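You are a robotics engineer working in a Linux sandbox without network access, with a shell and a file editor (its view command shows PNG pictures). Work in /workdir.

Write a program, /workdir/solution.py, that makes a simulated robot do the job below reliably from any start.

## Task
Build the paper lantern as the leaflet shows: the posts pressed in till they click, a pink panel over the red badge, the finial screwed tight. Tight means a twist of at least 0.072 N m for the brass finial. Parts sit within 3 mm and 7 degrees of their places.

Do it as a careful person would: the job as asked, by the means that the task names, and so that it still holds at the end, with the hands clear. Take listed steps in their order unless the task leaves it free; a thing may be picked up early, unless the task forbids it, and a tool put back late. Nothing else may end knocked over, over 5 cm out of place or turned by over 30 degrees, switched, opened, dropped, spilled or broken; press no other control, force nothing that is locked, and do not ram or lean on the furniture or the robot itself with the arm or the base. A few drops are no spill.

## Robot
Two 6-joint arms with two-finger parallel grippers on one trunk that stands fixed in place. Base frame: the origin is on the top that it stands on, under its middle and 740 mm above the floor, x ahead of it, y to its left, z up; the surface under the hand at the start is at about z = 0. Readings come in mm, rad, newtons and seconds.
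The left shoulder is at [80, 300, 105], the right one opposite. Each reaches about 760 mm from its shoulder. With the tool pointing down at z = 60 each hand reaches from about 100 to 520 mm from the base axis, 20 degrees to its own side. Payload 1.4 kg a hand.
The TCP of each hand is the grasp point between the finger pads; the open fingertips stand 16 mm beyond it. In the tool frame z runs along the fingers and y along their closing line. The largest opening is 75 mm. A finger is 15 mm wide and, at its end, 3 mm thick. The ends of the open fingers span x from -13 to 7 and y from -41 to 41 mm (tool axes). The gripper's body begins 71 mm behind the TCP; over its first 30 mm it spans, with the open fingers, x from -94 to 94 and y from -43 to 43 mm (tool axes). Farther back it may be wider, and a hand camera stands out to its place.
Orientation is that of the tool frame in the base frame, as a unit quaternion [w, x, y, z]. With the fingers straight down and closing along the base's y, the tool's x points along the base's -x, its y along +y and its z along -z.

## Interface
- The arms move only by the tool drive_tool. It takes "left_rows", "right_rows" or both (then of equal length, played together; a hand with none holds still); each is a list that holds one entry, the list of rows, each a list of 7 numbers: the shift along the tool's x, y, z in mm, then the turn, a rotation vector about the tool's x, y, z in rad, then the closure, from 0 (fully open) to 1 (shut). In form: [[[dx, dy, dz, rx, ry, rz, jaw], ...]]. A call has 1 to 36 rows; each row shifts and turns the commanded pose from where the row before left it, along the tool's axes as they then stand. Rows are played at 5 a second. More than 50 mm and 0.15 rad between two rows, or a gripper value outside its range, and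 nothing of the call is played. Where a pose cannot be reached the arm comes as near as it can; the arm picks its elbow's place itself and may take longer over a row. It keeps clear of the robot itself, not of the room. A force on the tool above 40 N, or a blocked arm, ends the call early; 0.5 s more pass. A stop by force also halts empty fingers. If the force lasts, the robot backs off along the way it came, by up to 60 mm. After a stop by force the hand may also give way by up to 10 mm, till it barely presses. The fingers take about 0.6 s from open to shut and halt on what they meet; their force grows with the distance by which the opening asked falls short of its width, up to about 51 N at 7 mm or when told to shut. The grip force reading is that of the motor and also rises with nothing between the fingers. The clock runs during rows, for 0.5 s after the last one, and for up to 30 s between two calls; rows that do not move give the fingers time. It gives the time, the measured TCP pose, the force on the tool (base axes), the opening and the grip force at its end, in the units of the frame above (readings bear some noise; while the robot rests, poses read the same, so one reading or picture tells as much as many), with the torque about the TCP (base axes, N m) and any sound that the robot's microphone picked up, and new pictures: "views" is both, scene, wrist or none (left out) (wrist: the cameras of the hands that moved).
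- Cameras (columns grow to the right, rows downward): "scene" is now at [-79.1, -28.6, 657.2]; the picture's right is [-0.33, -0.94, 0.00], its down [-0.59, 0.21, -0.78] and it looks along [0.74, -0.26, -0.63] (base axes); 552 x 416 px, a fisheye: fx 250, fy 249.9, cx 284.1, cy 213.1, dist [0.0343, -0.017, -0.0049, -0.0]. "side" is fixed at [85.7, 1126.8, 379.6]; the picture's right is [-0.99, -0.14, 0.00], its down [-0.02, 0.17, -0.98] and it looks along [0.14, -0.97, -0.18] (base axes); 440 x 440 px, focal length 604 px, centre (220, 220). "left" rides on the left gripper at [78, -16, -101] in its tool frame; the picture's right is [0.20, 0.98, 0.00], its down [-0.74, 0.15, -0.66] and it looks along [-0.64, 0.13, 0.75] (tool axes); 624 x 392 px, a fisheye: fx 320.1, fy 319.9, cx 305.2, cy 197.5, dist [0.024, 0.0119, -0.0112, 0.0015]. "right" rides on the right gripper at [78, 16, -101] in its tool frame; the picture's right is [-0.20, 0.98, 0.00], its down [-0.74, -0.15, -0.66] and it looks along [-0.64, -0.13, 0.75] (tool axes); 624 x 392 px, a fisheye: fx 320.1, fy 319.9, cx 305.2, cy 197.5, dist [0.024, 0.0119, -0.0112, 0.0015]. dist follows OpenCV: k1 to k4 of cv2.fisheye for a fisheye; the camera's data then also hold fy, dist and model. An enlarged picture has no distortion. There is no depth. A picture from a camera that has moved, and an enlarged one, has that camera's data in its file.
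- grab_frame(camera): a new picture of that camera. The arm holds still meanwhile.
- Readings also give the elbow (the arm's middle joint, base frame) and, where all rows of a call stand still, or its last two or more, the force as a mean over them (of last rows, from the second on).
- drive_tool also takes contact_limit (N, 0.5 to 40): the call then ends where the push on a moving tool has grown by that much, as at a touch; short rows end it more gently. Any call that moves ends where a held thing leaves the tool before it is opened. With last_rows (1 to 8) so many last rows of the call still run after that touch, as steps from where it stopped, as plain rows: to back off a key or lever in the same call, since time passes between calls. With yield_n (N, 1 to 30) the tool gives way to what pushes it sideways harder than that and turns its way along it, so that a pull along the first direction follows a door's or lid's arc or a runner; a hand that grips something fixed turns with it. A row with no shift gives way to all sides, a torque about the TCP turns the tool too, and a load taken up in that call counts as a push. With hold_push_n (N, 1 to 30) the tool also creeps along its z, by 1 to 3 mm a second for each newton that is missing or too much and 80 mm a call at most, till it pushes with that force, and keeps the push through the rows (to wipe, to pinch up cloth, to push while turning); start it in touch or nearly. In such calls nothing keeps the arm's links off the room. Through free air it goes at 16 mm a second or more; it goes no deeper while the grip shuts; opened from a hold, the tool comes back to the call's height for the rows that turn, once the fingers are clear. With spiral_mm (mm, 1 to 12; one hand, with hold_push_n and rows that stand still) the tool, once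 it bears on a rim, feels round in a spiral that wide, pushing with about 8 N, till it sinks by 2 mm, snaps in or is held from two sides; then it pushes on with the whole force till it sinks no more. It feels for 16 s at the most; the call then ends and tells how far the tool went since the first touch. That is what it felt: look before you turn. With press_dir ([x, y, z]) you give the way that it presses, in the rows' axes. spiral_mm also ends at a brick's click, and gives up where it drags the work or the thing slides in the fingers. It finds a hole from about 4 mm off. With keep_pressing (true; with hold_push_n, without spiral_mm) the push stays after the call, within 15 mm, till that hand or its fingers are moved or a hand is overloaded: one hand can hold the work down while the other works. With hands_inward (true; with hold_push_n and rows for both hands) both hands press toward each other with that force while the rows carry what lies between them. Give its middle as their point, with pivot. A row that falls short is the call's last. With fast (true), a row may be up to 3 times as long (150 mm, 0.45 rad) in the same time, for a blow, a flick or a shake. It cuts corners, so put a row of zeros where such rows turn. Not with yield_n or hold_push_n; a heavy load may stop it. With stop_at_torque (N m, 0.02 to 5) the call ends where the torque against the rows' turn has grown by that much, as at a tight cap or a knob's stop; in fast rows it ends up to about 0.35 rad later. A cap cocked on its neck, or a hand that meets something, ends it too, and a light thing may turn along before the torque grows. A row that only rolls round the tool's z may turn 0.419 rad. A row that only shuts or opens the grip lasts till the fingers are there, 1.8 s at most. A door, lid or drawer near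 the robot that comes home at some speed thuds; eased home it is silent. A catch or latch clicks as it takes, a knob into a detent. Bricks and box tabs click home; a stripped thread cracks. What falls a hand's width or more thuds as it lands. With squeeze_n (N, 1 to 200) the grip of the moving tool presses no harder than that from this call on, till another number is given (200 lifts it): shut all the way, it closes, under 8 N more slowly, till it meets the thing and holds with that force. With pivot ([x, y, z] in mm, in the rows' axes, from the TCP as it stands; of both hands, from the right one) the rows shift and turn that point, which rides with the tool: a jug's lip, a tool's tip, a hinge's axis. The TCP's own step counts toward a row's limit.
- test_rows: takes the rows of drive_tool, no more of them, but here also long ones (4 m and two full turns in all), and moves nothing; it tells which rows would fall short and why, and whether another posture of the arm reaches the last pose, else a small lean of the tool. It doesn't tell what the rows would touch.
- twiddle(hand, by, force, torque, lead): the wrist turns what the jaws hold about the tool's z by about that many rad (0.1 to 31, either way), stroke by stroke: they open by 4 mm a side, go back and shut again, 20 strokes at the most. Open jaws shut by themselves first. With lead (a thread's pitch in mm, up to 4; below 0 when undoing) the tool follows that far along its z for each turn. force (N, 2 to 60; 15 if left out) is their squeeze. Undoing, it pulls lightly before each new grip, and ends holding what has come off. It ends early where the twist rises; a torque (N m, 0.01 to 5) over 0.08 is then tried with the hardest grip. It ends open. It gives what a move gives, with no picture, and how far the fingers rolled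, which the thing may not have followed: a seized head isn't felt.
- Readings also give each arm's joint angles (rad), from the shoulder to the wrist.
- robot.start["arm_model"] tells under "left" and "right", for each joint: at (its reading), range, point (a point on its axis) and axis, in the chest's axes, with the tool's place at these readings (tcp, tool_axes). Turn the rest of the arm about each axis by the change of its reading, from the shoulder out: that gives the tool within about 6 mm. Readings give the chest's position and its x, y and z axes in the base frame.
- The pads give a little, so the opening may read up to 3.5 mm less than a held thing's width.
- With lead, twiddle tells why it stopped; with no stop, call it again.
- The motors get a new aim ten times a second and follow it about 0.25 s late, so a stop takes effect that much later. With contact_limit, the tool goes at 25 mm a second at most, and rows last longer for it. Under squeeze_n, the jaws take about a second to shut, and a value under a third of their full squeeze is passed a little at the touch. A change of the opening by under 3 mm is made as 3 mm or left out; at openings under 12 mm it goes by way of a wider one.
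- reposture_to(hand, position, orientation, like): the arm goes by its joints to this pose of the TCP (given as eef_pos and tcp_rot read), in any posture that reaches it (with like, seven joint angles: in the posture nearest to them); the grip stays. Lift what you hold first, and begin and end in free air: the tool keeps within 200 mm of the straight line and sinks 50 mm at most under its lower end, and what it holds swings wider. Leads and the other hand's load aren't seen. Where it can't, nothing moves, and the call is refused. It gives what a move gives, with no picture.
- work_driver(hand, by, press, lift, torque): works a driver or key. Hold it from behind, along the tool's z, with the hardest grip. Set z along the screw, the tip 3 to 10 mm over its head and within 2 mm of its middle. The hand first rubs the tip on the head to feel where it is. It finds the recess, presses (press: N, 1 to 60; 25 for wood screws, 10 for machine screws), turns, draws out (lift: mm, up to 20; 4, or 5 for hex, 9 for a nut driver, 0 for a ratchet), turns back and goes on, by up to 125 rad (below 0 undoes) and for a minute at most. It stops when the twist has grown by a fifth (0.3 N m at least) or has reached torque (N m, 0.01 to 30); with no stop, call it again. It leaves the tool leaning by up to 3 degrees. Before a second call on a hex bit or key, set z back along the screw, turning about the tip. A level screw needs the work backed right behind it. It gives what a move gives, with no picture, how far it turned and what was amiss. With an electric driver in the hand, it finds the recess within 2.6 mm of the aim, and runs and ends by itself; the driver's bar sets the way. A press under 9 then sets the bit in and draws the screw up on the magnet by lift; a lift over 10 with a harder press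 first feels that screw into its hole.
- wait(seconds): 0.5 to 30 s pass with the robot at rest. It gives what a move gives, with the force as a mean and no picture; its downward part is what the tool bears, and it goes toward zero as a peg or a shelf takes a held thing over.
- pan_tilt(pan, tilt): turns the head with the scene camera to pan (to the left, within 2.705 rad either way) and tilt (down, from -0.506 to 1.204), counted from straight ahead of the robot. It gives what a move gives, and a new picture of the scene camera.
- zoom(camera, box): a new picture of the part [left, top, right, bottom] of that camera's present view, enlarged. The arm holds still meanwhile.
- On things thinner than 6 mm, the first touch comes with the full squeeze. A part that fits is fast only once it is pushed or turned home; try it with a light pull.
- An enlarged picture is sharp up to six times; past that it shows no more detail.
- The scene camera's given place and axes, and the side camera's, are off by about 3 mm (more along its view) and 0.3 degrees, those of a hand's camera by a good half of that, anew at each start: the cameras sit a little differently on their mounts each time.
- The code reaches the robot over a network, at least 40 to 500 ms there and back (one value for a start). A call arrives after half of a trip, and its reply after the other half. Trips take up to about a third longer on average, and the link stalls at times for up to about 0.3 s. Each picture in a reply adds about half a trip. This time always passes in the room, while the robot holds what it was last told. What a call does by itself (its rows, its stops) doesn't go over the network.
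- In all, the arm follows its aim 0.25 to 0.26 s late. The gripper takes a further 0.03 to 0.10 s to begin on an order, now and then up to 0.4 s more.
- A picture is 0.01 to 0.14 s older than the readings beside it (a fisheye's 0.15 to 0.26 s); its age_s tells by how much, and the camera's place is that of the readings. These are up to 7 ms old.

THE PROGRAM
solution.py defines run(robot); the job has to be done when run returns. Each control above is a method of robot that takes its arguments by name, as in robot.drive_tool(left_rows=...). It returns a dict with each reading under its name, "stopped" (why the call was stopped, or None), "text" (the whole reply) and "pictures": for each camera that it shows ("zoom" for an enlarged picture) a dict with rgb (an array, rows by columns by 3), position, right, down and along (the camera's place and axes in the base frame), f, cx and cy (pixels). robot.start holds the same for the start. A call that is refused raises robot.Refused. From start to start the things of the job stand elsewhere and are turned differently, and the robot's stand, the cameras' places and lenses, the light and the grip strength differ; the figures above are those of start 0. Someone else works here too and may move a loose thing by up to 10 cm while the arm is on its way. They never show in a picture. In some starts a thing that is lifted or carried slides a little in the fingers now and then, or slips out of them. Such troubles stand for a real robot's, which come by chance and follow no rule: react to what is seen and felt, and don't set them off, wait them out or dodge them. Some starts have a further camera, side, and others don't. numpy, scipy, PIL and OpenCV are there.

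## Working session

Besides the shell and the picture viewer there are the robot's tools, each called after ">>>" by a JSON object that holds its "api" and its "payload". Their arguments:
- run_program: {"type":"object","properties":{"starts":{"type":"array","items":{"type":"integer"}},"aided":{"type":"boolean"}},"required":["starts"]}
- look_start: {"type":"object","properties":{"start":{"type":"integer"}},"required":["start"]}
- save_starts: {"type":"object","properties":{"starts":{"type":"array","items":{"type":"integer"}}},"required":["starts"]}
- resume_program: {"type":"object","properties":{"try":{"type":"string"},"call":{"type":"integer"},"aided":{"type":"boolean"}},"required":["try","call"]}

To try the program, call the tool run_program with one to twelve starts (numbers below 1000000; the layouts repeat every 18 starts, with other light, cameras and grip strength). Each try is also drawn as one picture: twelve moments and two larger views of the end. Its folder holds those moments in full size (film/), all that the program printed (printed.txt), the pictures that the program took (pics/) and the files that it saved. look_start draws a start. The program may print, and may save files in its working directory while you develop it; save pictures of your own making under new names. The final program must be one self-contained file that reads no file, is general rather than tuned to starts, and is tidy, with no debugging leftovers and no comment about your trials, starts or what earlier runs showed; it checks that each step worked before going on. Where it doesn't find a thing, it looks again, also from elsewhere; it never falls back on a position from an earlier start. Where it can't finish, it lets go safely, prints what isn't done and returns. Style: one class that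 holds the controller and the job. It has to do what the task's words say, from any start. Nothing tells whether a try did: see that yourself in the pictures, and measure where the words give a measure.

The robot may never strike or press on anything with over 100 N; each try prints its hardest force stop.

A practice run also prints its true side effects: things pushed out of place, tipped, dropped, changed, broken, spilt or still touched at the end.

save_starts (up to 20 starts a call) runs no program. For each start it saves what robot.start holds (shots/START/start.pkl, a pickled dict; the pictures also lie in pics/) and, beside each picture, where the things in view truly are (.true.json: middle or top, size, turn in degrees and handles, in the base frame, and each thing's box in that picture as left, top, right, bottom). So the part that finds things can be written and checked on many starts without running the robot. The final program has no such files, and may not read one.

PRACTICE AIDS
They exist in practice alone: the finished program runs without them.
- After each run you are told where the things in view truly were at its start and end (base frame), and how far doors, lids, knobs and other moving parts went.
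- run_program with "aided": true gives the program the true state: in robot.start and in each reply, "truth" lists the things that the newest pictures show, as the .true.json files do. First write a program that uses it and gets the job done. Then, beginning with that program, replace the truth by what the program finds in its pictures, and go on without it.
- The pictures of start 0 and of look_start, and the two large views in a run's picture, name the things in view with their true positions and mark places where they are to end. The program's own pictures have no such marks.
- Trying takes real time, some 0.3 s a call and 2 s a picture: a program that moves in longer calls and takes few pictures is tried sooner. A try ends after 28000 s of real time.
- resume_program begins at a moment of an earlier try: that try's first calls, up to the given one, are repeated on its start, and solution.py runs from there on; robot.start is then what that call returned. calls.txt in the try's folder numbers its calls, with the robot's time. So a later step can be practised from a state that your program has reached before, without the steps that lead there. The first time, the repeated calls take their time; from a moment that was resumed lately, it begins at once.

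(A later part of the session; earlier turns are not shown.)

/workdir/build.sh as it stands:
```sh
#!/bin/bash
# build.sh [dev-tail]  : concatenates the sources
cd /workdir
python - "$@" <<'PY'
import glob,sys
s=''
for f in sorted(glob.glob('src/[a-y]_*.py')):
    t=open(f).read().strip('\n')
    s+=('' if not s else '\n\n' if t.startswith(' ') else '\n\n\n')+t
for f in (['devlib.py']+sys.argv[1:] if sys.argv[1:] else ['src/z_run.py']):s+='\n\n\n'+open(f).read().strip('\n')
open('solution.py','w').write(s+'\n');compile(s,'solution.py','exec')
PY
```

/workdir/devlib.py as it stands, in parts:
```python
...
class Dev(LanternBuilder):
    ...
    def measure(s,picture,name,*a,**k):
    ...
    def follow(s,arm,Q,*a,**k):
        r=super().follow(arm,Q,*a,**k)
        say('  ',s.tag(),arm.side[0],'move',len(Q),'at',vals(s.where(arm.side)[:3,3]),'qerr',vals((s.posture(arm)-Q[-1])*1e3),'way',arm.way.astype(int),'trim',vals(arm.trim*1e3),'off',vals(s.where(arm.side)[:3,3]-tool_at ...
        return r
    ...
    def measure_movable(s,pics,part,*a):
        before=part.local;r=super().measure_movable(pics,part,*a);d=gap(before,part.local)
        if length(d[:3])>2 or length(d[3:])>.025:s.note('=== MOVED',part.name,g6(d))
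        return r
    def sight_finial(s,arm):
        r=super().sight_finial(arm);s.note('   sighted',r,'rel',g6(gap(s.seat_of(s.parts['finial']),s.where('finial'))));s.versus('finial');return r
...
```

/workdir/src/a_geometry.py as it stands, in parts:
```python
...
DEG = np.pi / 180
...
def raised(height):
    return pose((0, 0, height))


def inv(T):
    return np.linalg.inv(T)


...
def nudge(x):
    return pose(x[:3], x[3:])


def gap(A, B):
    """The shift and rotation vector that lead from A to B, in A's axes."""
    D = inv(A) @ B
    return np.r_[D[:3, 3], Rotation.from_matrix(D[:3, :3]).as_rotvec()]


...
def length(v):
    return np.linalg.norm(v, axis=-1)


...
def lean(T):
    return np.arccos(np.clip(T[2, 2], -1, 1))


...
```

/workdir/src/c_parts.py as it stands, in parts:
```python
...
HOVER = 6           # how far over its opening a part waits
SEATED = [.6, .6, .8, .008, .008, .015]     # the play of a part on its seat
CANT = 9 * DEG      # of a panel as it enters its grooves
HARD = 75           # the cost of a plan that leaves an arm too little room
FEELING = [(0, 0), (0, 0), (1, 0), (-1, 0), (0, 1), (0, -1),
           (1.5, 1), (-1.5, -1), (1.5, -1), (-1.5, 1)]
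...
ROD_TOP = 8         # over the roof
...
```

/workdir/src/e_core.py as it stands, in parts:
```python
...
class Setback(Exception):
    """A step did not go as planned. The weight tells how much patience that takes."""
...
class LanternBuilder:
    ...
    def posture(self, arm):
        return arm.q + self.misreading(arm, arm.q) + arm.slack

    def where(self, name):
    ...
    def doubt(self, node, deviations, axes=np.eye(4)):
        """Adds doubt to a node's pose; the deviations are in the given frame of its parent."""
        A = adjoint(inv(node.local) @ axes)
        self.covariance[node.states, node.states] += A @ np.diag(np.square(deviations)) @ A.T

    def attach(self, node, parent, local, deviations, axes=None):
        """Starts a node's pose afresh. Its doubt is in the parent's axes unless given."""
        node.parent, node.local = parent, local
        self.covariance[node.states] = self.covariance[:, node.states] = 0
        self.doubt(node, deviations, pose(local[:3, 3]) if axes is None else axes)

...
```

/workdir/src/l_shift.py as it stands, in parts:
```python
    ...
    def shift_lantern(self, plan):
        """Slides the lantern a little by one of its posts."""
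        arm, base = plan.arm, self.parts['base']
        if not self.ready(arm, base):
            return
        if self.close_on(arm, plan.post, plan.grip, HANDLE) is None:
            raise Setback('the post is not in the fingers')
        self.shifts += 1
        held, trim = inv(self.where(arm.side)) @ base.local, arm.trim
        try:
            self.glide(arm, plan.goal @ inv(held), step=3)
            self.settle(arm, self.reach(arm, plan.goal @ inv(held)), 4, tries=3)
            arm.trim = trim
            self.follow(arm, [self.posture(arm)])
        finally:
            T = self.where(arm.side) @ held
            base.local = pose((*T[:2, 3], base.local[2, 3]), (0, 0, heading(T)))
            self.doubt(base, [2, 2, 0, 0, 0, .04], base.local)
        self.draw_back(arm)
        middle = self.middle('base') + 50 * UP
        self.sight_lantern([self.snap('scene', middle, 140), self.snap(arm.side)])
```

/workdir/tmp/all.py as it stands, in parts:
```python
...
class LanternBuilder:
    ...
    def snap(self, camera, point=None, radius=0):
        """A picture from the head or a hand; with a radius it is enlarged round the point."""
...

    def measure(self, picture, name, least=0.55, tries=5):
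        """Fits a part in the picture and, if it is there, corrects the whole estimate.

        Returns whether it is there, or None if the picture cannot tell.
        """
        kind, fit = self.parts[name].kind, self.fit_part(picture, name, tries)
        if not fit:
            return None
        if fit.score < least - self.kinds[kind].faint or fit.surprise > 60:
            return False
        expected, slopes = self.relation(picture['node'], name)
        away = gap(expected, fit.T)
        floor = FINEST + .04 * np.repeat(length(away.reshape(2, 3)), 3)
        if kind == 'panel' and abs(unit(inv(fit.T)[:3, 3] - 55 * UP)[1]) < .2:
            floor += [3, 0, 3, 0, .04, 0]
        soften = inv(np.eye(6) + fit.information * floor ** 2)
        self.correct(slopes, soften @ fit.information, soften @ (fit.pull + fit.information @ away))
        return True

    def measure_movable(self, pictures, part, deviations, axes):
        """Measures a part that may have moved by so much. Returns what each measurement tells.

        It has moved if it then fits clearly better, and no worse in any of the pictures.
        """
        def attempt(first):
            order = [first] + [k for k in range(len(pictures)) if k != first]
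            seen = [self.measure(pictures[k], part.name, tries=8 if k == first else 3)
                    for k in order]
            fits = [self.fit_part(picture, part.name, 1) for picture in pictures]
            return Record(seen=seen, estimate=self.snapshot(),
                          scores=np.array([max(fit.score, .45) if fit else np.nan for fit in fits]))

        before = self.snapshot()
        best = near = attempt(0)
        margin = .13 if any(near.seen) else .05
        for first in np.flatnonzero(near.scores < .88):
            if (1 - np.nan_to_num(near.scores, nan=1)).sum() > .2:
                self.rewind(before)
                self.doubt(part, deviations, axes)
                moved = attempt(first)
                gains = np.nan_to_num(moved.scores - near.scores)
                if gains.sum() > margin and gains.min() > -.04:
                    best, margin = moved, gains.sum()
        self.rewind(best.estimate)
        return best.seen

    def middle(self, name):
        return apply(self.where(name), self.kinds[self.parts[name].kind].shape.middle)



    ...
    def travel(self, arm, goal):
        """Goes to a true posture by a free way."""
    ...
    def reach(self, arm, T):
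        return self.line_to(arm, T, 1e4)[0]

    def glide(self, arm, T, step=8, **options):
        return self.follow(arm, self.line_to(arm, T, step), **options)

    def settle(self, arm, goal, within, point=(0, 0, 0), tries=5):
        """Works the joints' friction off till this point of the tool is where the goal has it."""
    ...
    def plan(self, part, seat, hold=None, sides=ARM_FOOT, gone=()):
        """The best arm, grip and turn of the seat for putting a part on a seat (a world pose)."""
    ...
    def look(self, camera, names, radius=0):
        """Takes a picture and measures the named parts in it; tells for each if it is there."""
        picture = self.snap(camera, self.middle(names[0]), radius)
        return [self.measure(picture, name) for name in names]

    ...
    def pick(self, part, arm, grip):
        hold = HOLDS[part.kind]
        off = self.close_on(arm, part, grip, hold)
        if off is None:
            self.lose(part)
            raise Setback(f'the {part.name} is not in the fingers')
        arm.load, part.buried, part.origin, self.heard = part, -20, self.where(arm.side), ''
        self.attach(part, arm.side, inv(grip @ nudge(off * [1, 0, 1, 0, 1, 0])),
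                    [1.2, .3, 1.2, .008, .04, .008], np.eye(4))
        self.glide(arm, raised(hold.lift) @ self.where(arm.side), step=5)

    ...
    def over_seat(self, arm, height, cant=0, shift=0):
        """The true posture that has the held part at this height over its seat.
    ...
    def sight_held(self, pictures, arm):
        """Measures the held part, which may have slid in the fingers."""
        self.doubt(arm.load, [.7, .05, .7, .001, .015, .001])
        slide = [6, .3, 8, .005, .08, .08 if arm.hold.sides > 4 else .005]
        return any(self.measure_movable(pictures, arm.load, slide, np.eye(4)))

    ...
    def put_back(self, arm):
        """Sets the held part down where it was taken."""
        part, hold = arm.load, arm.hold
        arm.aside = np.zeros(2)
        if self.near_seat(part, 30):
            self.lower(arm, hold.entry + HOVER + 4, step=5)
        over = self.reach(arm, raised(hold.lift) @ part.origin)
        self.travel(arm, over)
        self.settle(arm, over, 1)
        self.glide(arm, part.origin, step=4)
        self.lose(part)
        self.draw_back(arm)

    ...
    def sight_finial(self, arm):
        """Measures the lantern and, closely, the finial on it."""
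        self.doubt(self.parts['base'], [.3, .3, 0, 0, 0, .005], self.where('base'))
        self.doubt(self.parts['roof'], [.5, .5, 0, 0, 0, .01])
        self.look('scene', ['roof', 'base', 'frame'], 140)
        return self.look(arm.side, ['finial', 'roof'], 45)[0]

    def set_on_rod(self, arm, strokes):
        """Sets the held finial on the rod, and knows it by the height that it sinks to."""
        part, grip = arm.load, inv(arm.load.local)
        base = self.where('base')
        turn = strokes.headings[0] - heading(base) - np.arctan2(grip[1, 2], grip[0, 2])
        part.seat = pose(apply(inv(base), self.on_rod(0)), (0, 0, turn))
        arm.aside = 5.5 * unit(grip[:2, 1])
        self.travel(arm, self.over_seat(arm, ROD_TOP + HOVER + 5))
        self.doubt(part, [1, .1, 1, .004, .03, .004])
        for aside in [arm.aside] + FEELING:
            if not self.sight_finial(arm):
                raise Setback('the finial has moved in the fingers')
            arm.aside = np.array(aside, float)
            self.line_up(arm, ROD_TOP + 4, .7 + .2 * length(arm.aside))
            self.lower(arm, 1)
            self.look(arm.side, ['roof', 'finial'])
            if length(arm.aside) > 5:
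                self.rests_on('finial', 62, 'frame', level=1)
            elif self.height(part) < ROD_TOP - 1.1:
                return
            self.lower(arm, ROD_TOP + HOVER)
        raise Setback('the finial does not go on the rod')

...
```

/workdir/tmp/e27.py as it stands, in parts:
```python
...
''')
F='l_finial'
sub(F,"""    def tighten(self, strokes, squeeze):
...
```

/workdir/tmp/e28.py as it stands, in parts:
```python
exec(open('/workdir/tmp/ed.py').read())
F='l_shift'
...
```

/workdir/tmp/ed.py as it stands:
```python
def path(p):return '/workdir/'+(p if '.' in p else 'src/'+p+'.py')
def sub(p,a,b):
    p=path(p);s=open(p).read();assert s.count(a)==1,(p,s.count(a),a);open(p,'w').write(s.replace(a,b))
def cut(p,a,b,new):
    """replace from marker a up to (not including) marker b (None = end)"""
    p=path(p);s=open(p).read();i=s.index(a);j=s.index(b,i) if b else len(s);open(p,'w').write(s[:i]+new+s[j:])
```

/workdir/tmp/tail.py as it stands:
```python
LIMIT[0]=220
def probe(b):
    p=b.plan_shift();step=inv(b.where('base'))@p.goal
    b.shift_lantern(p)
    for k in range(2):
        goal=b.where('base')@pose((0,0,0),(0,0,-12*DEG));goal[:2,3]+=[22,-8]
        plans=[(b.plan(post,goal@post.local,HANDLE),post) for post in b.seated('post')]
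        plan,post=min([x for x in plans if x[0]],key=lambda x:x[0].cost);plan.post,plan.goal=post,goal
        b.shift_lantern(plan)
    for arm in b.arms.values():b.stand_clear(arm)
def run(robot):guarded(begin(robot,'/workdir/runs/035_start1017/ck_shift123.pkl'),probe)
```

```bash
cd /workdir && for r in 037_start1031 037_start1020; do echo == $r; awk '/=== pick post 4/{f=1} /placed post 4/{f=0} f' runs/$r/log.txt | grep -E "pick|lined|lower|sighted|truth|MOVED|see .* post 4" | cut -c1-150; done; grep -n "JOINT_STIFFNESS =" src/*.py; grep -B8 -A3 "no free way" runs/037_start1035/log.txt | cut -c1-170
```

```text
== 037_start1031
#133 t234 === pick post 4 left tilt 12 z 88
   #136 t240 see left camera post 4 True sc 0.58 sh 600 su 0 d -0.2 -0.3 -0.3 | 0.0 -0.0 0.4 cpu 0.30
   #136 t240 see left camera post 4 True sc 0.63 sh 616 su 0 d -1.1 -0.2 0.3 | 0.1 -0.1 2.9 cpu 0.51
   #138 t243 see left camera post 4 True sc 0.55 sh 927 su 1 d 0.1 0.4 -0.1 | 0.1 0.1 0.5 cpu 0.17
   #143 t250 see left camera post 4 False sc 0.49 sh 679 su 1 d -0.0 0.0 0.0 | 0.0 -0.0 0.0 cpu 0.34
   #143 t250 see left camera post 4 True sc 0.58 sh 608 su 4 d 5.4 1.3 -7.8 | 0.7 -1.6 -0.1 cpu 0.62
#143 t250 === MOVED post 4 5.3 1.2 -7.8 | 0.6 -1.6 -0.1
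   #146 t253 see scene post 4 True sc 0.79 sh 706 su 3 d -2.6 0.4 1.0 | 0.1 0.9 -0.1 cpu 0.24
   #146 t253 see left camera post 4 False sc 0.47 sh 633 su 1 d -0.0 -0.0 -0.0 | -0.0 0.0 0.0 cpu 0.09
   #146 t253 see scene post 4 True sc 0.85 sh 693 su 1 d -3.5 -0.1 6.8 | -0.2 1.5 -0.0 cpu 0.22
   #146 t253 see left camera post 4 True sc 0.60 sh 630 su 0 d -0.3 -0.0 0.6 | -0.0 0.0 -0.0 cpu 0.11
   #146 t253 see left camera post 4 True sc 0.63 sh 608 su 0 d 0.4 0.3 -0.5 | 0.0 0.0 -0.2 cpu 0.61
   #146 t253 see scene post 4 True sc 0.63 sh 690 su 8 d -1.5 0.3 1.3 | 0.2 -0.2 -0.1 cpu 0.09
#146 t253 === MOVED post 4 -3.8 -0.1 7.4 | -0.1 1.5 -0.0
#146 t253    sighted True rel -5.1 -0.4 24.2 | -0.1 1.7 0.3
   truth post 4 [268.0, 289.0, 106.0] -88.0 2 est 267.3 289.2 104.7 2.7 1.8
#147 t258    lined [0. 0.] rel -0.7 0.1 13.5 | 0.0 0.3 -0.0
#148 t259    lower (0,) rel -1.3 0.4 8.5 | 0.0 -0.8 0.0
#149 t261    lower (-7,) rel -1.4 -0.4 8.4 | -0.0 -0.7 -0.1
#150 t263    lower (20,) rel -0.4 0.7 17.7 | 0.1 0.2 0.2
   #153 t264 see scene post 4 True sc 0.85 sh 652 su 0 d 0.3 -0.1 -0.5 | -0.1 0.1 0.0 cpu 0.09
   #153 t264 see left camera post 4 True sc 0.62 sh 642 su 0 d -0.2 -0.1 0.3 | -0.0 0.1 -0.0 cpu 0.09
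   #153 t264 see scene post 4 True sc 0.86 sh 652 su 0 d 0.3 -0.1 -0.7 | -0.1 0.1 0.0 cpu 0.20
   #153 t264 see left camera post 4 True sc 0.62 sh 643 su 1 d -0.4 -0.2 0.7 | -0.0 0.1 0.0 cpu 0.09
   #153 t264 see left camera post 4 True sc 0.64 sh 630 su 0 d 0.2 -0.1 -0.9 | -0.1 1.2 -0.0 cpu 0.50
   #153 t264 see scene post 4 True sc 0.85 sh 652 su 2 d -0.3 -0.1 0.7 | -0.0 -0.7 0.1 cpu 0.07
#153 t264    sighted True rel -0.4 -1.5 18.1 | -0.3 0.1 -0.3
   truth post 4 [271.0, 288.0, 100.0] -88.0 0 est 270.2 288.4 98.7 2.1 0.3
#154 t268    lined [0. 0.] rel -0.2 -0.1 13.7 | -0.2 0.1 0.0
#155 t270    lower (0,) rel 0.1 0.1 8.3 | 0.1 -0.8 0.0
#156 t272    lower (-7,) rel -0.1 -0.9 8.2 | -0.2 -1.1 -0.1
#157 t274    lower (20,) rel -0.4 1.7 17.8 | 0.1 -0.0 0.2
   #160 t275 see scene post 4 True sc 0.85 sh 648 su 0 d 0.2 -0.0 -0.1 | -0.0 -0.1 -0.0 cpu 0.09
   #160 t275 see left camera post 4 True sc 0.62 sh 642 su 0 d -0.1 -0.0 0.3 | -0.0 0.0 -0.0 cpu 0.08
   #160 t275 see scene post 4 True sc 0.86 sh 653 su 0 d 0.0 -0.2 -0.3 | -0.1 -0.0 0.0 cpu 0.14
   #160 t275 see left camera post 4 True sc 0.62 sh 645 su 1 d -0.3 -0.2 0.6 | -0.0 0.1 0.1 cpu 0.10
   #160 t275 see left camera post 4 True sc 0.64 sh 629 su 0 d 0.3 -0.1 -0.7 | -0.1 0.9 0.0 cpu 0.57
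   #160 t275 see scene post 4 True sc 0.85 sh 650 su 3 d -0.5 -0.1 0.8 | -0.0 -0.7 0.0 cpu 0.08
#160 t275    sighted True rel -0.8 -0.3 17.5 | -0.2 0.0 0.1
   truth post 4 [271.0, 289.0, 99.0] -88.0 0 est 269.7 289.5 98.1 2.5 0.2
#161 t279    lined [0.9 0. ] rel 0.8 0.0 14.8 | -0.1 -0.0 0.1
#162 t281    lower (0,) rel 0.2 0.1 8.3 | -0.1 -0.2 0.0
#163 t283    lower (-7,) rel 0.3 0.3 8.2 | -0.1 -1.0 0.0
#164 t284    lower (20,) rel -0.2 0.3 18.1 | 0.1 0.2 -0.0
   #167 t286 see scene post 4 True sc 0.83 sh 645 su 0 d -0.1 -0.0 -0.1 | -0.0 0.0 -0.0 cpu 0.11
   #167 t286 see left camera post 4 True sc 0.60 sh 643 su 0 d -0.1 -0.0 0.2 | -0.0 0.0 -0.0 cpu 0.08
   #167 t286 see scene post 4 True sc 0.83 sh 653 su 0 d -0.3 -0.2 -0.4 | -0.1 0.2 -0.0 cpu 0.25
   #167 t286 see left camera post 4 True sc 0.63 sh 645 su 1 d -0.3 -0.1 0.6 | -0.1 0.1 -0.0 cpu 0.09
   #167 t286 see left camera post 4 True sc 0.66 sh 625 su 0 d 1.5 -0.0 -0.7 | -0.1 0.3 -0.0 cpu 0.55
   #167 t286 see scene post 4 True sc 0.83 sh 648 su 2 d -1.6 -0.1 0.8 | -0.1 -0.1 0.0 cpu 0.08
#167 t286    sighted True rel 0.1 1.1 20.0 | 0.2 -0.3 -0.0
   truth post 4 [271.0, 290.0, 102.0] -88.0 0 est 270.1 290.1 100.6 2.3 0.3
#169 t292    lined [-0.9  0. ] rel -0.3 -0.1 14.4 | -0.0 -0.1 -0.0
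#170 t294    lower (0,) rel -0.6 0.1 8.4 | 0.0 -0.3 -0.0
#171 t296    lower (-7,) rel -0.4 0.0 8.3 | -0.1 -1.0 0.0
#172 t297    lower (20,) rel 1.6 1.3 18.5 | 0.0 -0.1 0.0
   #175 t298 see scene post 4 True sc 0.83 sh 645 su 0 d 0.1 -0.0 -0.2 | -0.0 -0.0 -0.0 cpu 0.11
   #175 t298 see left camera post 4 True sc 0.58 sh 629 su 1 d -0.0 -0.0 0.2 | -0.0 0.1 0.0 cpu 0.08
   #175 t298 see scene post 4 True sc 0.84 sh 649 su 0 d -0.1 -0.2 -0.4 | -0.1 0.2 -0.0 cpu 0.19
   #175 t298 see left camera post 4 True sc 0.62 sh 634 su 1 d -0.2 -0.1 0.5 | -0.0 0.1 0.0 cpu 0.09
   #175 t298 see left camera post 4 True sc 0.67 sh 604 su 0 d 2.6 0.1 -0.2 | -0.0 -0.5 0.0 cpu 0.53
   #175 t298 see scene post 4 True sc 0.82 sh 649 su 3 d -2.3 -0.2 0.4 | -0.1 0.6 0.0 cpu 0.09
#175 t298    sighted True rel 1.8 0.6 19.5 | -0.0 -0.2 0.1
   truth post 4 [273.0, 290.0, 101.0] -88.0 0 est 271.8 289.9 100.1 2.5 0.2
#180 t310    lined [0.  0.9] rel 0.1 -0.1 14.9 | -0.2 0.0 0.4
#181 t312    lower (0,) rel 2.0 1.9 0.3 | 0.2 -0.3 -0.1
#182 t312    lower (np.int64(0),) rel 1.3 1.4 0.2 | 0.1 -0.2 -0.1
== 037_start1020
#131 t271 === pick post 4 left tilt 16 z 88
   #134 t278 see left camera post 4 True sc 0.78 sh 629 su 1 d 0.7 0.4 -0.3 | 0.1 0.1 0.3 cpu 0.26
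   #134 t278 see left camera post 4 True sc 0.79 sh 641 su 0 d 1.9 0.5 -1.2 | 0.0 0.2 0.7 cpu 0.32
   #136 t281 see left camera post 4 True sc 0.73 sh 938 su 1 d 0.5 -0.1 0.2 | -0.1 0.0 -0.1 cpu 0.17
   #142 t292 see left camera post 4 True sc 0.76 sh 670 su 4 d 0.1 0.2 -0.3 | 0.5 0.8 0.2 cpu 0.34
   #142 t292 see left camera post 4 True sc 0.76 sh 637 su 1 d 0.2 0.3 -1.0 | 0.4 1.9 0.1 cpu 0.57
   #145 t295 see scene post 4 True sc 0.61 sh 284 su 1 d -1.4 -0.0 0.5 | 0.0 0.1 -0.0 cpu 0.27
   #145 t295 see left camera post 4 True sc 0.76 sh 674 su 1 d 0.1 -0.1 0.0 | 0.0 0.1 -0.0 cpu 0.10
   #145 t295 see scene post 4 True sc 0.80 sh 286 su 0 d -1.0 0.0 0.9 | 0.0 -1.1 0.0 cpu 0.55
   #145 t295 see left camera post 4 True sc 0.75 sh 692 su 1 d 0.1 -0.2 0.4 | 0.1 0.1 -0.0 cpu 0.12
   #145 t295 see left camera post 4 True sc 0.77 sh 655 su 0 d 0.6 0.0 -0.3 | 0.1 -0.0 0.0 cpu 0.51
   #145 t295 see scene post 4 True sc 0.79 sh 285 su 6 d -1.5 -0.2 1.4 | 0.1 -1.0 0.0 cpu 0.10
#145 t295    sighted True rel -0.6 0.0 14.2 | -0.4 -0.2 0.2
   truth post 4 [229.0, -82.0, 95.0] 169.0 1 est 230.2 -81.5 94.7 -100.9 0.5
#146 t301    lined [0. 0.] rel -0.0 0.3 16.1 | 0.0 -0.1 0.4
#147 t303    lower (0,) rel 0.8 -0.2 9.6 | 0.3 -0.7 -0.0
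#148 t306    lower (-7,) rel 0.9 -0.1 9.3 | 0.4 -0.8 -0.0
#149 t307    lower (20,) rel 0.2 -0.4 18.3 | -0.2 0.2 -0.3
   #152 t309 see scene post 4 True sc 0.89 sh 285 su 0 d -0.4 0.0 0.0 | 0.0 0.0 0.0 cpu 0.03
   #152 t309 see left camera post 4 True sc 0.71 sh 709 su 0 d 0.0 -0.1 0.0 | -0.0 0.0 0.0 cpu 0.10
   #152 t309 see left camera post 4 True sc 0.77 sh 655 su 0 d 1.4 -0.1 -0.7 | -0.1 0.1 0.0 cpu 0.51
   #152 t309 see scene post 4 True sc 0.84 sh 285 su 4 d -1.4 -0.1 0.9 | 0.1 -0.4 -0.0 cpu 0.10
#152 t309    sighted True rel 2.2 2.0 18.5 | -0.1 0.1 0.1
   truth post 4 [230.0, -85.0, 99.0] 169.0 0 est 231.1 -84.8 99.0 -100.9 0.1
#153 t314    lined [0. 0.] rel 0.3 0.3 13.7 | -0.1 0.2 -0.2
#154 t316    lower (0,) rel 0.4 0.1 9.2 | 0.3 -0.4 0.2
#155 t318    lower (-7,) rel 0.1 -0.1 8.8 | 0.6 -0.9 0.0
#156 t319    lower (20,) rel -0.1 0.9 20.8 | -0.1 0.1 -0.0
   #159 t321 see scene post 4 True sc 0.87 sh 286 su 0 d 0.0 0.0 0.0 | 0.0 -0.1 0.0 cpu 0.06
   #159 t321 see left camera post 4 True sc 0.72 sh 707 su 0 d 0.0 -0.1 0.2 | -0.0 0.0 -0.0 cpu 0.09
   #159 t321 see scene post 4 True sc 0.88 sh 286 su 0 d 0.1 0.0 -0.0 | 0.0 -0.1 0.0 cpu 0.13
   #159 t321 see left camera post 4 True sc 0.74 sh 704 su 0 d 0.0 -0.2 0.3 | -0.1 0.0 -0.0 cpu 0.11
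   #159 t321 see left camera post 4 True sc 0.78 sh 658 su 0 d 1.7 -0.1 -0.5 | -0.1 -0.0 -0.0 cpu 0.47
   #159 t321 see scene post 4 True sc 0.82 sh 286 su 3 d -1.4 -0.1 0.8 | 0.0 -0.2 0.0 cpu 0.08
#159 t321    sighted True rel 1.1 1.2 17.6 | -0.2 0.2 0.0
   truth post 4 [230.0, -84.0, 98.0] 169.0 0 est 230.7 -83.8 98.2 -101.0 0.4
#161 t328    lined [0.9 0. ] rel 1.2 0.5 13.1 | -0.1 0.1 -0.2
#162 t330    lower (0,) rel 1.3 -0.1 9.5 | 0.2 -0.4 0.1
#163 t332    lower (-7,) rel 1.4 -0.2 9.2 | 0.6 -0.7 -0.0
#164 t334    lower (20,) rel 1.8 0.1 20.3 | -0.1 -0.1 -0.2
   #167 t335 see scene post 4 True sc 0.87 sh 285 su 0 d -0.1 -0.0 -0.0 | 0.0 0.0 0.0 cpu 0.08
   #167 t335 see left camera post 4 True sc 0.68 sh 702 su 0 d 0.0 -0.1 0.1 | -0.0 0.0 -0.0 cpu 0.11
   #167 t335 see scene post 4 True sc 0.86 sh 284 su 0 d -0.1 0.0 -0.4 | 0.0 -0.0 0.0 cpu 0.14
   #167 t335 see left camera post 4 True sc 0.71 sh 698 su 0 d 0.0 -0.3 0.5 | -0.2 0.0 -0.0 cpu 0.12
   #167 t335 see left camera post 4 True sc 0.75 sh 667 su 1 d 1.4 -0.2 -0.5 | -0.2 -0.1 -0.0 cpu 0.59
   #167 t335 see scene post 4 True sc 0.82 sh 286 su 3 d -1.2 -0.1 0.7 | 0.0 -0.1 -0.0 cpu 0.10
#167 t335    sighted True rel 1.3 2.5 18.2 | -0.0 0.1 0.1
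   truth post 4 [231.0, -85.0, 99.0] 169.0 0 est 231.7 -84.1 98.8 -100.9 0.1
#172 t349    lined [-0.9  0. ] rel -0.8 0.2 14.0 | -0.1 -0.1 -0.1
#173 t350    lower (0,) rel -0.7 0.8 9.7 | 0.4 -0.6 -0.1
#174 t353    lower (-7,) rel -1.0 -0.7 1.0 | 0.2 -0.3 0.3
#175 t354    lower (np.int64(0),) rel -1.3 -0.8 3.0 | 0.2 -0.1 -0.2
src/b_arm.py:15:JOINT_STIFFNESS = np.array([60, 60, 60, 10, 10, 10])        # N m per rad
   #181 t348 see scene base True sc 0.68 sh 1089 su 1 d 2.6 -1.5 -0.0 | 0.0 -0.0 3.1 cpu 0.50
   #181 t348 see left camera base True sc 0.83 sh 2519 su 3 d -0.7 -0.7 -0.1 | -0.0 -0.0 0.1 cpu 0.10
   #181 t348 see left camera base True sc 0.83 sh 2516 su 1 d 2.0 -2.4 -0.0 | -0.0 -0.0 3.2 cpu 0.26
   #181 t348 see scene base True sc 0.67 sh 1089 su 3 d 0.6 0.6 -0.0 | 0.0 -0.0 -0.1 cpu 0.08
#181 t348 === MOVED base 2.3 -0.8 -0.0 | 0.0 0.0 3.1
#181 t348 === SHIFTED -7.8 4.4 -0.0 | -0.0 -0.0 -2.9
   truth base [313.0, 241.0, 13.0] -128.0 0 est 314.8 241.5 13.0 -127.6 0.0
#181 t348 === pick post 4 left tilt 12 z 88
=== PRINT no free way for the left arm
#181 t348 === pick post 4 left tilt 12 z 88
   #182 t362 l move 7 at 283.8 281.5 210.2 qerr 12.6 -4.9 6.2 -9.6 9.8 9.2 way [ 1 -1 -1  1 -1 -1] trim -2.0 0.6 -1.3 -3.1 -0.9 -1.8 off 1.0 1.6 0.2 F -1.4 -1.6 -5.2 w 40
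   #183 t365 l move 10 at 381.0 392.8 177.7 qerr -7.5 -2.1 1.3 -2.7 -1.1 -2.0 way [ 1  1 -1  1 -1 -1] trim -1.2 0.4 -0.8 -1.9 -0.6 -1.1 off 0.9 -2.3 0.4 F -6.3 -2.1 -5.6 
```

```bash
cd /workdir && grep -h "see close-up finial" runs/03[1357]_*/log.txt | awk '{print $6, $8}' | sort | uniq -c | awk '{printf "%s:%s:%s  ", $2,$3,$1}'; echo; cat src/d_vision.py | sed -n '/^def fit_outline/,/^def [a-z_]*(.*$/p' | head -90; cat rs.sh; cat t21.py | head -30; sed -n '/def attach/,/def take(/p' src/e_core.py
```

```text
False:0.12:1  False:0.24:1  False:0.38:1  False:0.41:1  False:0.42:1  False:0.43:1  False:0.45:1  False:0.47:1  True:0.48:2  True:0.49:1  True:0.51:1  True:0.66:1  True:0.68:1  True:0.69:4  True:0.70:4  True:0.71:4  True:0.72:3  True:0.73:10  True:0.74:14  True:0.75:12  True:0.76:26  True:0.77:33  True:0.78:23  True:0.79:23  True:0.80:30  True:0.81:33  True:0.82:37  True:0.83:39  True:0.84:28  True:0.85:23  True:0.86:28  True:0.87:8  True:0.88:4  True:0.89:4  True:0.91:3  
def fit_outline(picture, shape, expected, spread, hides, tries=6):
    """The best fit of the shape near its expected pose in the camera's frame."""
    line = outline(picture, shape, expected, hides)
    if len(line.size) < 12:
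        return None
    slopes = pixel_slopes(picture, expected, line.points)
    doubt = np.sqrt(np.einsum('nik,kl,nil->n', slopes, spread, slopes).mean())
    reaches = [r for r in (14, 9, 6) if r < 3 * doubt + 3] + [4, 2.5, 2]
    draws = np.random.default_rng(0).multivariate_normal(np.zeros(6), spread, tries)
    draws[0] = 0
    best = None
    for k, draw in enumerate(draws):
        T = expected @ nudge(draw)
        if doubt > 5 or k:
            T = slide_onto_edges(picture, shape, T, spread, hides, 2.5 * doubt + 3)[0]
        fit = fit_from(picture, shape, T, expected, spread, hides, reaches)
        if fit:
            away = gap(expected, fit.T)
            fit.surprise = away @ np.linalg.solve(spread, away)
            fit.merit = fit.score - 0.004 * fit.surprise
            if not best or fit.merit > best.merit:
                best = fit
        if best and best.merit > 0.88 - 0.02 * k:
            break
    return best


# ---------------------------------------------------------------- colours in pictures

def tints_of(picture):
#!/bin/bash
# rs.sh RUN CK LIMIT [expr]: builds a resume tail
cat > /workdir/tmp/tail.py <<P
LIMIT[0]=$3
def run(robot):guarded(begin(robot,'/workdir/runs/$1/ck_$2.pkl'),lambda b:${4:-b.run()})
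P
/workdir/build.sh tmp/tail.py
grep "checkpoint $2 " /workdir/runs/$1/log.txt
exec(open('dev.py').read())
def load(f):
    p=json.load(open(f[:-4]+'.json'));p['rgb']=cv2.imread(f)[...,::-1].copy();return p
def pic_calls(run):
    L=pickle.load(open(f'runs/{run}/log.pkl','rb'))
    files=sorted((f for f in glob.glob(f'runs/{run}/pics/*.png') if not f.split('/')[-1].startswith('000')),key=lambda f:int(f.split('/')[-1].split('_')[0]))
    calls=[n for n,name,k,r in L if name in('zoom','grab_frame','pan_tilt')]
    assert len(files)==len(calls),(len(files),len(calls))
    return dict(zip(calls,files))
class U(pickle.Unpickler):
    def find_class(s,m,n):
        return globals()[n] if n in globals() and m not in('builtins',) and 'numpy' not in m and m!='types' else super().find_class(m,n)
def restore(f):
    calls,d=U(open(f,'rb')).load();b=LanternBuilder.__new__(LanternBuilder);b.__dict__.update(d);b.kinds=make_kinds();return b
    def attach(self, node, parent, local, deviations, axes=None):
        """Starts a node's pose afresh. Its doubt is in the parent's axes unless given."""
        node.parent, node.local = parent, local
        self.covariance[node.states] = self.covariance[:, node.states] = 0
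        self.doubt(node, deviations, pose(local[:3, 3]) if axes is None else axes)

    def add_part(self, name, kind, local, deviations, parent=None):
        part = self.nodes.get(name) or self.add_node(name, parent, local, np.zeros(6))
        part.kind, part.sort, part.buried, part.seat = kind, kind, -20, None
        self.parts[name] = part
        self.attach(part, parent, local, deviations)
        return part

    def lose(self, part):
        """Takes a part out of the estimate and notes where it was last."""
        self.lost[part.name] = self.middle(part.name)
        self.attach(part, None, self.where(part.name), np.zeros(6))
        del self.parts[part.name]
        for arm in self.arms.values():
            if arm.load is part:
                arm.load = None

    def take_posture(self, arm, read):
        """Takes a new reading. The joints' play takes up the first of any move."""
        q = joints_for(ARM_FOOT[arm.side], read)
        moved, arm.q = q - arm.q, q
        keep = np.exp(-max(abs(moved).max() - .0015, 0) / np.where(JOINT_PLAY > 0, .012, .4))
        arm.slack = np.where(JOINT_PLAY > 0, np.clip(arm.slack - moved, -JOINT_PLAY - 1e-3 * keep,
                                                     JOINT_PLAY + 1e-3 * keep), arm.slack * keep)
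        self.covariance[arm.slack_states] *= keep[:, None]
        self.covariance[:, arm.slack_states] *= keep
        self.covariance[arm.slack_states, arm.slack_states] += np.diag((1 - keep ** 2) * SLACK ** 2)

    def take(self, reply):
```

```bash
cd /workdir && grep "see close-up finial" runs/03[1357]_*/log.txt | awk '$9<0.6' | cut -c1-140; cat > tmp/e29.py <<'E'
exec(open('/workdir/tmp/ed.py').read())
sub('l_finial','''        self.look('scene', ['roof', 'base', 'frame'], 140)
        return self.look(arm.side, ['finial', 'roof'], 45)[0]
''','''        self.look('scene', ['roof', 'base', 'frame'], 140)
        picture = self.snap(arm.side, self.middle('finial'), 45)
        seen = (self.measure_movable([picture], arm.load, SLIDE, np.eye(4))[0] if arm.load
                else self.measure(picture, 'finial', least=.65))
        self.measure(picture, 'roof')
        return seen

    def check_grip(self, arm):
        """Sets the finial down again if it has moved too far in the fingers."""
        part = arm.load
        seen = self.sight_finial(arm)
        slid = gap(part.gripped, part.local)
        if not seen or length(slid[:3]) > 5 or lean(nudge(slid)) > 7 * DEG:
            self.put_back(arm)
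            raise Setback('the finial has moved in the fingers')
''')
sub('l_finial','''        self.travel(arm, self.over_seat(arm, ROD_TOP + HOVER + 5))
        self.doubt(part, [1, .1, 1, .004, .03, .004])
        for aside in [arm.aside] + FEELING:
            if not self.sight_finial(arm):
                raise Setback('the finial has moved in the fingers')
''','''        self.travel(arm, self.over_seat(arm, ROD_TOP + 30))
        self.doubt(part, [1, .1, 1, .004, .03, .004])
        self.check_grip(arm)
        self.travel(arm, self.over_seat(arm, ROD_TOP + HOVER + 5))
        for aside in [arm.aside] + FEELING:
            self.check_grip(arm)
''')
sub('j_place','''        arm.load, part.buried, part.origin, self.heard = part, -20, self.where(arm.side), ''
        self.attach(part, arm.side, inv(grip @ nudge(off * [1, 0, 1, 0, 1, 0])),
                    [1.2, .3, 1.2, .008, .04, .008], np.eye(4))
''','''        arm.load, part.buried, self.heard = part, -20, ''
        part.gripped = inv(grip @ nudge(off * [1, 0, 1, 0, 1, 0]))
        part.origin = self.where(arm.side) @ part.gripped
        self.attach(part, arm.side, part.gripped, [1.2, .3, 1.2, .008, .04, .008], np.eye(4))
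''')
sub('j_place','''        slide = [6, .3, 8, .005, .08, .08 if arm.hold.sides > 4 else .005]
''','''        slide = SLIDE if arm.hold.sides > 4 else [*SLIDE[:5], .005]
''')
sub('j_place','''        over = self.reach(arm, raised(hold.lift) @ part.origin)
        self.travel(arm, over)
        self.settle(arm, over, 1)
        self.glide(arm, part.origin, step=4)
''','''        T = part.origin @ inv(part.local)
        over = self.reach(arm, raised(hold.lift) @ T)
        self.travel(arm, over)
        self.settle(arm, over, 1)
        self.glide(arm, T, step=4)
''')
sub('c_parts','''CANT = 9''','''SLIDE = [6, .3, 8, .005, .08, .08]          # how a part may slide in the fingers
CANT = 9''')
sub('l_shift','''            self.glide(arm, plan.goal @ inv(held), step=3)
            self.settle(arm, self.reach(arm, plan.goal @ inv(held)), 4, tries=3)
            arm.trim = trim
            self.follow(arm, [self.posture(arm)])
''','''            self.glide(arm, raised(9) @ self.where(arm.side), step=3)
            self.glide(arm, raised(9) @ plan.goal @ inv(held), step=3)
            self.glide(arm, plan.goal @ inv(held), step=3)
            self.follow(arm, [self.posture(arm)])
''')
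sub('l_shift','''        held, trim = inv(self.where(arm.side)) @ base.local, arm.trim
''','''        held = inv(self.where(arm.side)) @ base.local
''')
sub('l_shift','''"""Slides the lantern a little by one of its posts."""''','''"""Slides the lantern a little by one of its posts, bearing some of its weight."""''')
E
python tmp/e29.py; grep -n "def lean" -A4 src/a_geometry.py; grep -n "def gap" -A8 src/a_geometry.py; grep -n "def nudge" -A5 src/a_geometry.py; ./rs.sh 037_start1025 roof 420
```

```text
runs/037_start1025/log.txt:   #359 t641 see close-up finial True sc 0.48 sh 519 su 6 d 1.3 -0.6 3.4 | -0.0 0.1 -0.0 cpu 0.24
runs/037_start1025/log.txt:   #370 t654 see close-up finial False sc 0.12 sh 532 su 1 d -0.0 0.0 0.0 | -0.0 0.0 -0.0 cpu 0.14
runs/037_start1025/log.txt:   #374 t657 see close-up finial False sc 0.24 sh 552 su 2 d 0.0 0.0 0.0 | 0.0 -0.0 0.0 cpu 0.20
runs/037_start1025/log.txt:   #378 t659 see close-up finial False sc 0.38 sh 549 su 2 d 0.0 0.0 -0.0 | -0.0 -0.0 0.0 cpu 0.22
runs/037_start1025/log.txt:   #382 t662 see close-up finial False sc 0.41 sh 654 su 19 d 0.0 0.0 0.0 | -0.0 -0.0 -0.0 cpu 0.24
runs/037_start1025/log.txt:   #386 t664 see close-up finial False sc 0.42 sh 668 su 16 d 0.0 0.0 -0.0 | -0.0 0.0 0.0 cpu 0.28
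runs/037_start1025/log.txt:   #390 t666 see close-up finial True sc 0.48 sh 675 su 16 d -3.8 1.1 -8.1 | 0.5 2.3 0.1 cpu 0.28
runs/037_start1025/log.txt:   #398 t675 see close-up finial False sc 0.47 sh 665 su 19 d -0.0 0.0 0.0 | -0.0 0.0 0.0 cpu 0.16
runs/037_start1025/log.txt:   #402 t677 see close-up finial True sc 0.49 sh 648 su 5 d -1.6 -0.0 -0.9 | -0.1 0.2 -0.2 cpu 0.19
runs/037_start1025/log.txt:   #410 t685 see close-up finial False sc 0.43 sh 639 su 1 d 0.0 0.0 0.0 | 0.0 -0.0 -0.0 cpu 0.13
runs/037_start1025/log.txt:   #414 t687 see close-up finial True sc 0.51 sh 644 su 1 d -0.2 -0.1 0.3 | -0.1 -0.4 -0.1 cpu 0.18
runs/037_start1025/log.txt:   #422 t694 see close-up finial False sc 0.45 sh 647 su 0 d 0.0 0.0 0.0 | -0.0 0.0 0.0 cpu 0.14
92:def lean(T):
93-    return np.arccos(np.clip(T[2, 2], -1, 1))
94-
95-
96-def wrap(angle, period=2 * np.pi):
64:def gap(A, B):
65-    """The shift and rotation vector that lead from A to B, in A's axes."""
66-    D = inv(A) @ B
67-    return np.r_[D[:3, 3], Rotation.from_matrix(D[:3, :3]).as_rotvec()]
68-
69-
70-def adjoint(T):
71-    """Takes a small nudge in T's axes to a twist about the origin of T's parent."""
72-    R = T[:3, :3]
60:def nudge(x):
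61-    return pose(x[:3], x[3:])
62-
63-
64-def gap(A, B):
65-    """The shift and rotation vector that lead from A to B, in A's axes."""
#324 t582 checkpoint roof call 324
```

```bash
cd /workdir && cat > tmp/e30.py <<'E'
exec(open('/workdir/tmp/ed.py').read())
sub('f_see','def measure_movable(self, pictures, part, deviations, axes):','def measure_movable(self, pictures, part, deviations, axes, least=.55):')
sub('f_see','''            seen = [self.measure(pictures[k], part.name, tries=8 if k == first else 3)
                    for k in order]
''','''            seen = [self.measure(pictures[k], part.name, least, 8 if k == first else 3)
                    for k in order]
''')
sub('f_see','least=0.55','least=.55')
sub('l_finial','''SLIDE, np.eye(4))[0] if arm.load
                else self.measure(picture, 'finial', least=.65))''','''SLIDE, np.eye(4), .68)[0] if arm.load
                else self.measure(picture, 'finial', .65))''')
E
python tmp/e30.py; ./rs.sh 037_start1025 roof 430
```

```text
#324 t582 checkpoint roof call 324
```

>>> {"api": "resume_program", "payload": {"try": "037_start1025", "call": 324, "aided": true}}

```text
start 1025: the program ran to its end; ended at 756 s after 106 calls; force stops 0; side effects: none; picture: runs/038_start1025/film.png
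truly, at the start (base frame, mm): lantern base middle [269.0, -60.0, 13.0], turned -128.0 degrees; lantern panel middle [231.0, 204.0, 63.0], turned -90.0 degrees; lantern panel middle [371.0, 203.0, 63.0], turned -90.0 degrees; lantern panel middle [301.0, 203.0, 63.0], turned -90.0 degrees; lantern panel middle [441.0, 203.0, 63.0], turned -90.0 degrees; battery tea light middle [402.0, -486.0, 28.0], turned -16.0 degrees; top frame middle [246.0, -298.0, 39.0], turned -17.0 degrees; lantern roof middle [416.0, -371.0, 34.0], turned -175.0 degrees; lantern post middle [229.0, 92.0, 77.0], turned -90.0 degrees; lantern post middle [299.0, 91.0, 77.0], turned -90.0 degrees; lantern post middle [369.0, 91.0, 77.0], turned -90.0 degrees; lantern post middle [439.0, 91.0, 77.0], turned -90.0 degrees; brass finial middle [204.0, -425.0, 14.0], turned -156.0 degrees; roof board middle [355.0, -350.0, 4.0], turned -90.0 degrees; post board middle [334.0, 163.0, 13.0], turned -90.0 degrees; tea towel middle [326.0, 467.0, 21.0], its own corners [[207.0, 538.0, 7.0], [207.0, 382.0, 19.0], [443.0, 396.0, 7.0], [443.0, 537.0, 7.0]], 32% lying open
truly, at the end (base frame, mm): lantern base middle [269.0, -60.0, 13.0], turned -128.0 degrees; lantern panel middle [303.0, -87.0, 81.0], turned -128.0 degrees; lantern panel middle [242.0, -94.0, 81.0], turned -38.0 degrees; lantern panel middle [236.0, -34.0, 81.0], turned -128.0 degrees; lantern panel middle [296.0, -26.0, 81.0], turned -38.0 degrees; battery tea light middle [268.0, -61.0, 38.0], turned 79.0 degrees; top frame middle [270.0, -60.0, 169.0], turned 51.0 degrees; lantern roof middle [270.0, -60.0, 167.0], turned -130.0 degrees; lantern post middle [330.0, -53.0, 81.0], turned -128.0 degrees; lantern post middle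 [276.0, -120.0, 81.0], turned -128.0 degrees; lantern post middle [209.0, -67.0, 81.0], turned -129.0 degrees; lantern post middle [262.0, 0.0, 81.0], turned -129.0 degrees; brass finial middle [270.0, -60.0, 212.0], turned -105.0 degrees; post board middle [334.0, 163.0, 13.0], turned -90.0 degrees; teapot lid middle [646.0, 397.0, 129.0], turned -70.0 degrees; tea towel middle [326.0, 467.0, 21.0], its own corners [[207.0, 538.0, 7.0], [207.0, 382.0, 19.0], [443.0, 396.0, 7.0], [443.0, 537.0, 7.0]], 32% lying open
the finial has moved in the fingers
Giving up: call limit. Not done: the finial
^^^^
  File "solution.py", line 1134, in play
    reply = self.take(self.robot.drive_tool(**{arm.side + '_rows': [rows]}, **options))
                      ~~~~~~~~~~~~~~~~~~~~~^^^^^^^^^^^^^^^^^^^^^^^^^^^^^^^^^^^^^^^^^^^
  File "solution.py", line 2353, in g
    if s.calls>=LIMIT[0]:raise RuntimeError('call limit')
                         ^^^^^^^^^^^^^^^^^^^^^^^^^^^^^^^^
RuntimeError: call limit

calls 430 pics 33 clock 756.4 real 223
```

```bash
cd /workdir && grep -E "===|close-up finial|sighted|truth|lined|lower|STROKE|rests" runs/038_start1025/log.txt | cut -c1-150 | head -60; ./rs.sh 037_start1023 shift263 300 "b.shift_lantern(b.plan_shift())"
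```

```text
#324 t0 === pick finial right tilt 56 z 13
#327 t590 === MOVED finial 1.8 -1.5 0.4 | 0.0 -0.0 0.2
#343 t615 === LOSE finial
   truth finial [424.0, -373.0, 26.0] 177.0 7 est 425.6 -372.7 25.2 -14.6 9.0
#346 t618    rests finial (np.float64(8.009072180901812),) -6.5 2.6 2.8 | 0.1 -0.3 0.0
#346 t618 === pick finial right tilt 24 z 19
   #357 t635 see close-up finial True sc 0.82 sh 656 su 15 d -1.2 0.4 -5.5 | -0.3 -1.6 -0.0 cpu 0.34
#357 t635 === MOVED finial -1.2 0.4 -5.2 | -0.3 -1.6 0.0
#357 t635    sighted True rel -1.5 3.2 32.1 | -4.3 -3.4 -0.1
   truth finial [267.0, -64.0, 239.0] -70.0 5 est 269.5 -63.9 239.2 115.0 5.5
#358 t638    lower (18,) rel -0.4 -3.0 16.6 | -1.8 -1.0 0.0
#362 t648 === LOSE finial
   truth finial [422.0, -372.0, 23.0] 174.0 0 est 424.0 -372.3 24.0 -0.2 0.5
=== PRINT the finial has moved in the fingers
#369 t655    rests finial (np.float64(8.009072180901812),) -3.6 2.1 4.3 | -0.0 -0.1 0.0
#369 t655 === pick finial right tilt 24 z 19
   #384 t678 see close-up finial True sc 0.88 sh 533 su 1 d 1.0 -0.4 0.1 | -0.3 -0.9 0.0 cpu 0.13
#384 t678    sighted True rel 0.9 3.1 37.2 | -3.7 -2.9 -0.0
   truth finial [267.0, -63.0, 245.0] -71.0 4 est 268.7 -61.2 244.3 115.1 4.7
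   #388 t681 see close-up finial True sc 0.81 sh 536 su 0 d 0.0 -0.0 0.0 | -0.0 -0.0 -0.0 cpu 0.18
#388 t681    sighted True rel -0.4 3.7 17.3 | 0.2 -0.2 -0.2
   truth finial [267.0, -63.0, 225.0] -71.0 1 est 269.2 -61.5 224.5 114.8 0.3
#390 t686    lined [1.42 5.31] rel 1.8 5.2 10.1 | 0.4 0.0 0.0
#391 t687    lower (1,) rel 1.9 5.0 7.3 | -0.9 -0.3 -0.1
#392 t687    rests finial (62, 'frame') -0.8 0.3 0.8 | -0.1 -0.2 0.0
#393 t689    lower (14,) rel 1.6 5.0 13.8 | 0.3 -0.2 -0.0
   #396 t689 see close-up finial True sc 0.84 sh 537 su 1 d 0.1 -0.1 0.0 | -0.0 -0.0 0.0 cpu 0.13
#396 t689    sighted True rel 0.7 5.5 13.7 | 0.2 -0.2 -0.1
   truth finial [264.0, -62.0, 221.0] -71.0 1 est 266.6 -61.2 220.9 114.9 0.3
#400 t698    lined [0. 0.] rel -0.1 -0.3 10.4 | 0.0 0.0 -0.4
#401 t699    lower (1,) rel 0.7 -0.1 7.8 | -0.8 -0.6 -0.1
#403 t701    lower (14,) rel 0.1 -0.4 11.4 | 0.5 -0.0 0.0
   #406 t701 see close-up finial True sc 0.85 sh 537 su 0 d 0.0 -0.0 -0.0 | 0.0 0.0 0.0 cpu 0.11
#406 t701    sighted True rel -0.4 0.5 11.5 | 0.4 -0.0 -0.0
   truth finial [269.0, -61.0, 219.0] -71.0 1 est 271.5 -60.1 218.7 114.9 0.4
#409 t708    lined [0. 0.] rel -0.1 0.1 12.2 | -0.0 0.1 -0.1
#410 t709    lower (1,) rel 1.0 -0.9 5.9 | -0.9 -0.6 0.1
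#413 t715    STROKE True h 4.79 
   #416 t715 see close-up finial True sc 0.76 sh 850 su 1 d 0.7 -0.6 0.2 | 0.3 -0.2 0.1 cpu 0.28
#416 t715    sighted True rel 0.4 -0.3 5.7 | 0.3 -0.1 0.1
   truth finial [270.0, -60.0, 213.0] -167.0 0 est 272.2 -59.4 212.9 114.9 0.4
#420 t729    STROKE True h 5.68 
#425 t741    STROKE True h 5.40 
#429 t753    STROKE True h 5.12 
=== PRINT Giving up: call limit. Not done: the finial
=== PRINT ^^^^
=== PRINT calls 430 pics 33 clock 756.4 real 223
#263 t515 checkpoint shift263 call 263
```

>>> {"api": "resume_program", "payload": {"try": "037_start1023", "call": 263, "aided": true}}

```text
start 1023: the program ran to its end; ended at 553 s after 16 calls; force stops 0; side effects: none; picture: runs/039_start1023/film.png
truly, at the start (base frame, mm): lantern base middle [303.0, -81.0, 13.0], turned -65.0 degrees; lantern panel middle [233.0, 200.0, 63.0], turned -92.0 degrees; lantern panel middle [373.0, 196.0, 63.0], turned -92.0 degrees; lantern panel middle [303.0, 198.0, 63.0], turned -92.0 degrees; lantern panel middle [443.0, 194.0, 63.0], turned -92.0 degrees; battery tea light middle [188.0, -472.0, 28.0], turned -19.0 degrees; top frame middle [192.0, -339.0, 38.0], turned 127.0 degrees; lantern roof middle [360.0, -375.0, 34.0], turned -66.0 degrees; lantern post middle [228.0, 88.0, 77.0], turned -92.0 degrees; lantern post middle [298.0, 86.0, 77.0], turned -92.0 degrees; lantern post middle [368.0, 84.0, 77.0], turned -92.0 degrees; lantern post middle [438.0, 82.0, 77.0], turned -92.0 degrees; brass finial middle [450.0, -498.0, 20.0], turned 148.0 degrees; roof board middle [355.0, -400.0, 4.0], turned -90.0 degrees; tea towel middle [326.0, 417.0, 21.0], its own corners [[207.0, 488.0, 7.0], [207.0, 332.0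, 19.0], [443.0, 346.0, 7.0], [443.0, 487.0, 7.0]], 32% lying open; linen tray middle [325.0, 415.0, 20.0], turned -90.0 degrees
truly, at the end (base frame, mm): lantern base middle [215.0, -87.0, 13.0], turned -58.0 degrees; lantern panel middle [251.0, -64.0, 81.0], turned -58.0 degrees; lantern panel middle [192.0, -51.0, 81.0], turned -148.0 degrees; lantern panel middle [179.0, -110.0, 81.0], turned -58.0 degrees; lantern panel middle [441.0, 194.0, 63.0], turned -92.0 degrees; battery tea light middle [216.0, -86.0, 38.0], turned 118.0 degrees; top frame middle [192.0, -339.0, 38.0], turned 127.0 degrees; lantern roof middle [360.0, -375.0, 34.0], turned -66.0 degrees; lantern post middle [202.0, -147.0, 81.0], turned -148.0 degrees; lantern post middle [275.0, -101.0, 81.0], turned -148.0 degrees; lantern post middle [156.0, -74.0, 81.0], turned -147.0 degrees; lantern post middle [229.0, -28.0, 81.0], turned -148.0 degrees; brass finial middle [450.0, -498.0, 20.0], turned 133.0 degrees; tea towel middle [326.0, 417.0, 21.0], its own corners [[207.0, 488.0, 7.0], [207.0, 332.0, 19.0], [443.0, 346.0, 7.0], [443.0, 487.0, 7.0]], 32% lying open; linen tray middle [325.0, 415.0, 20.0], turned -90.0 degrees; roof board middle [355.0, -400.0, 4.0], turned -90.0 degrees
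calls 279 pics 4 clock 552.8 real 49
```

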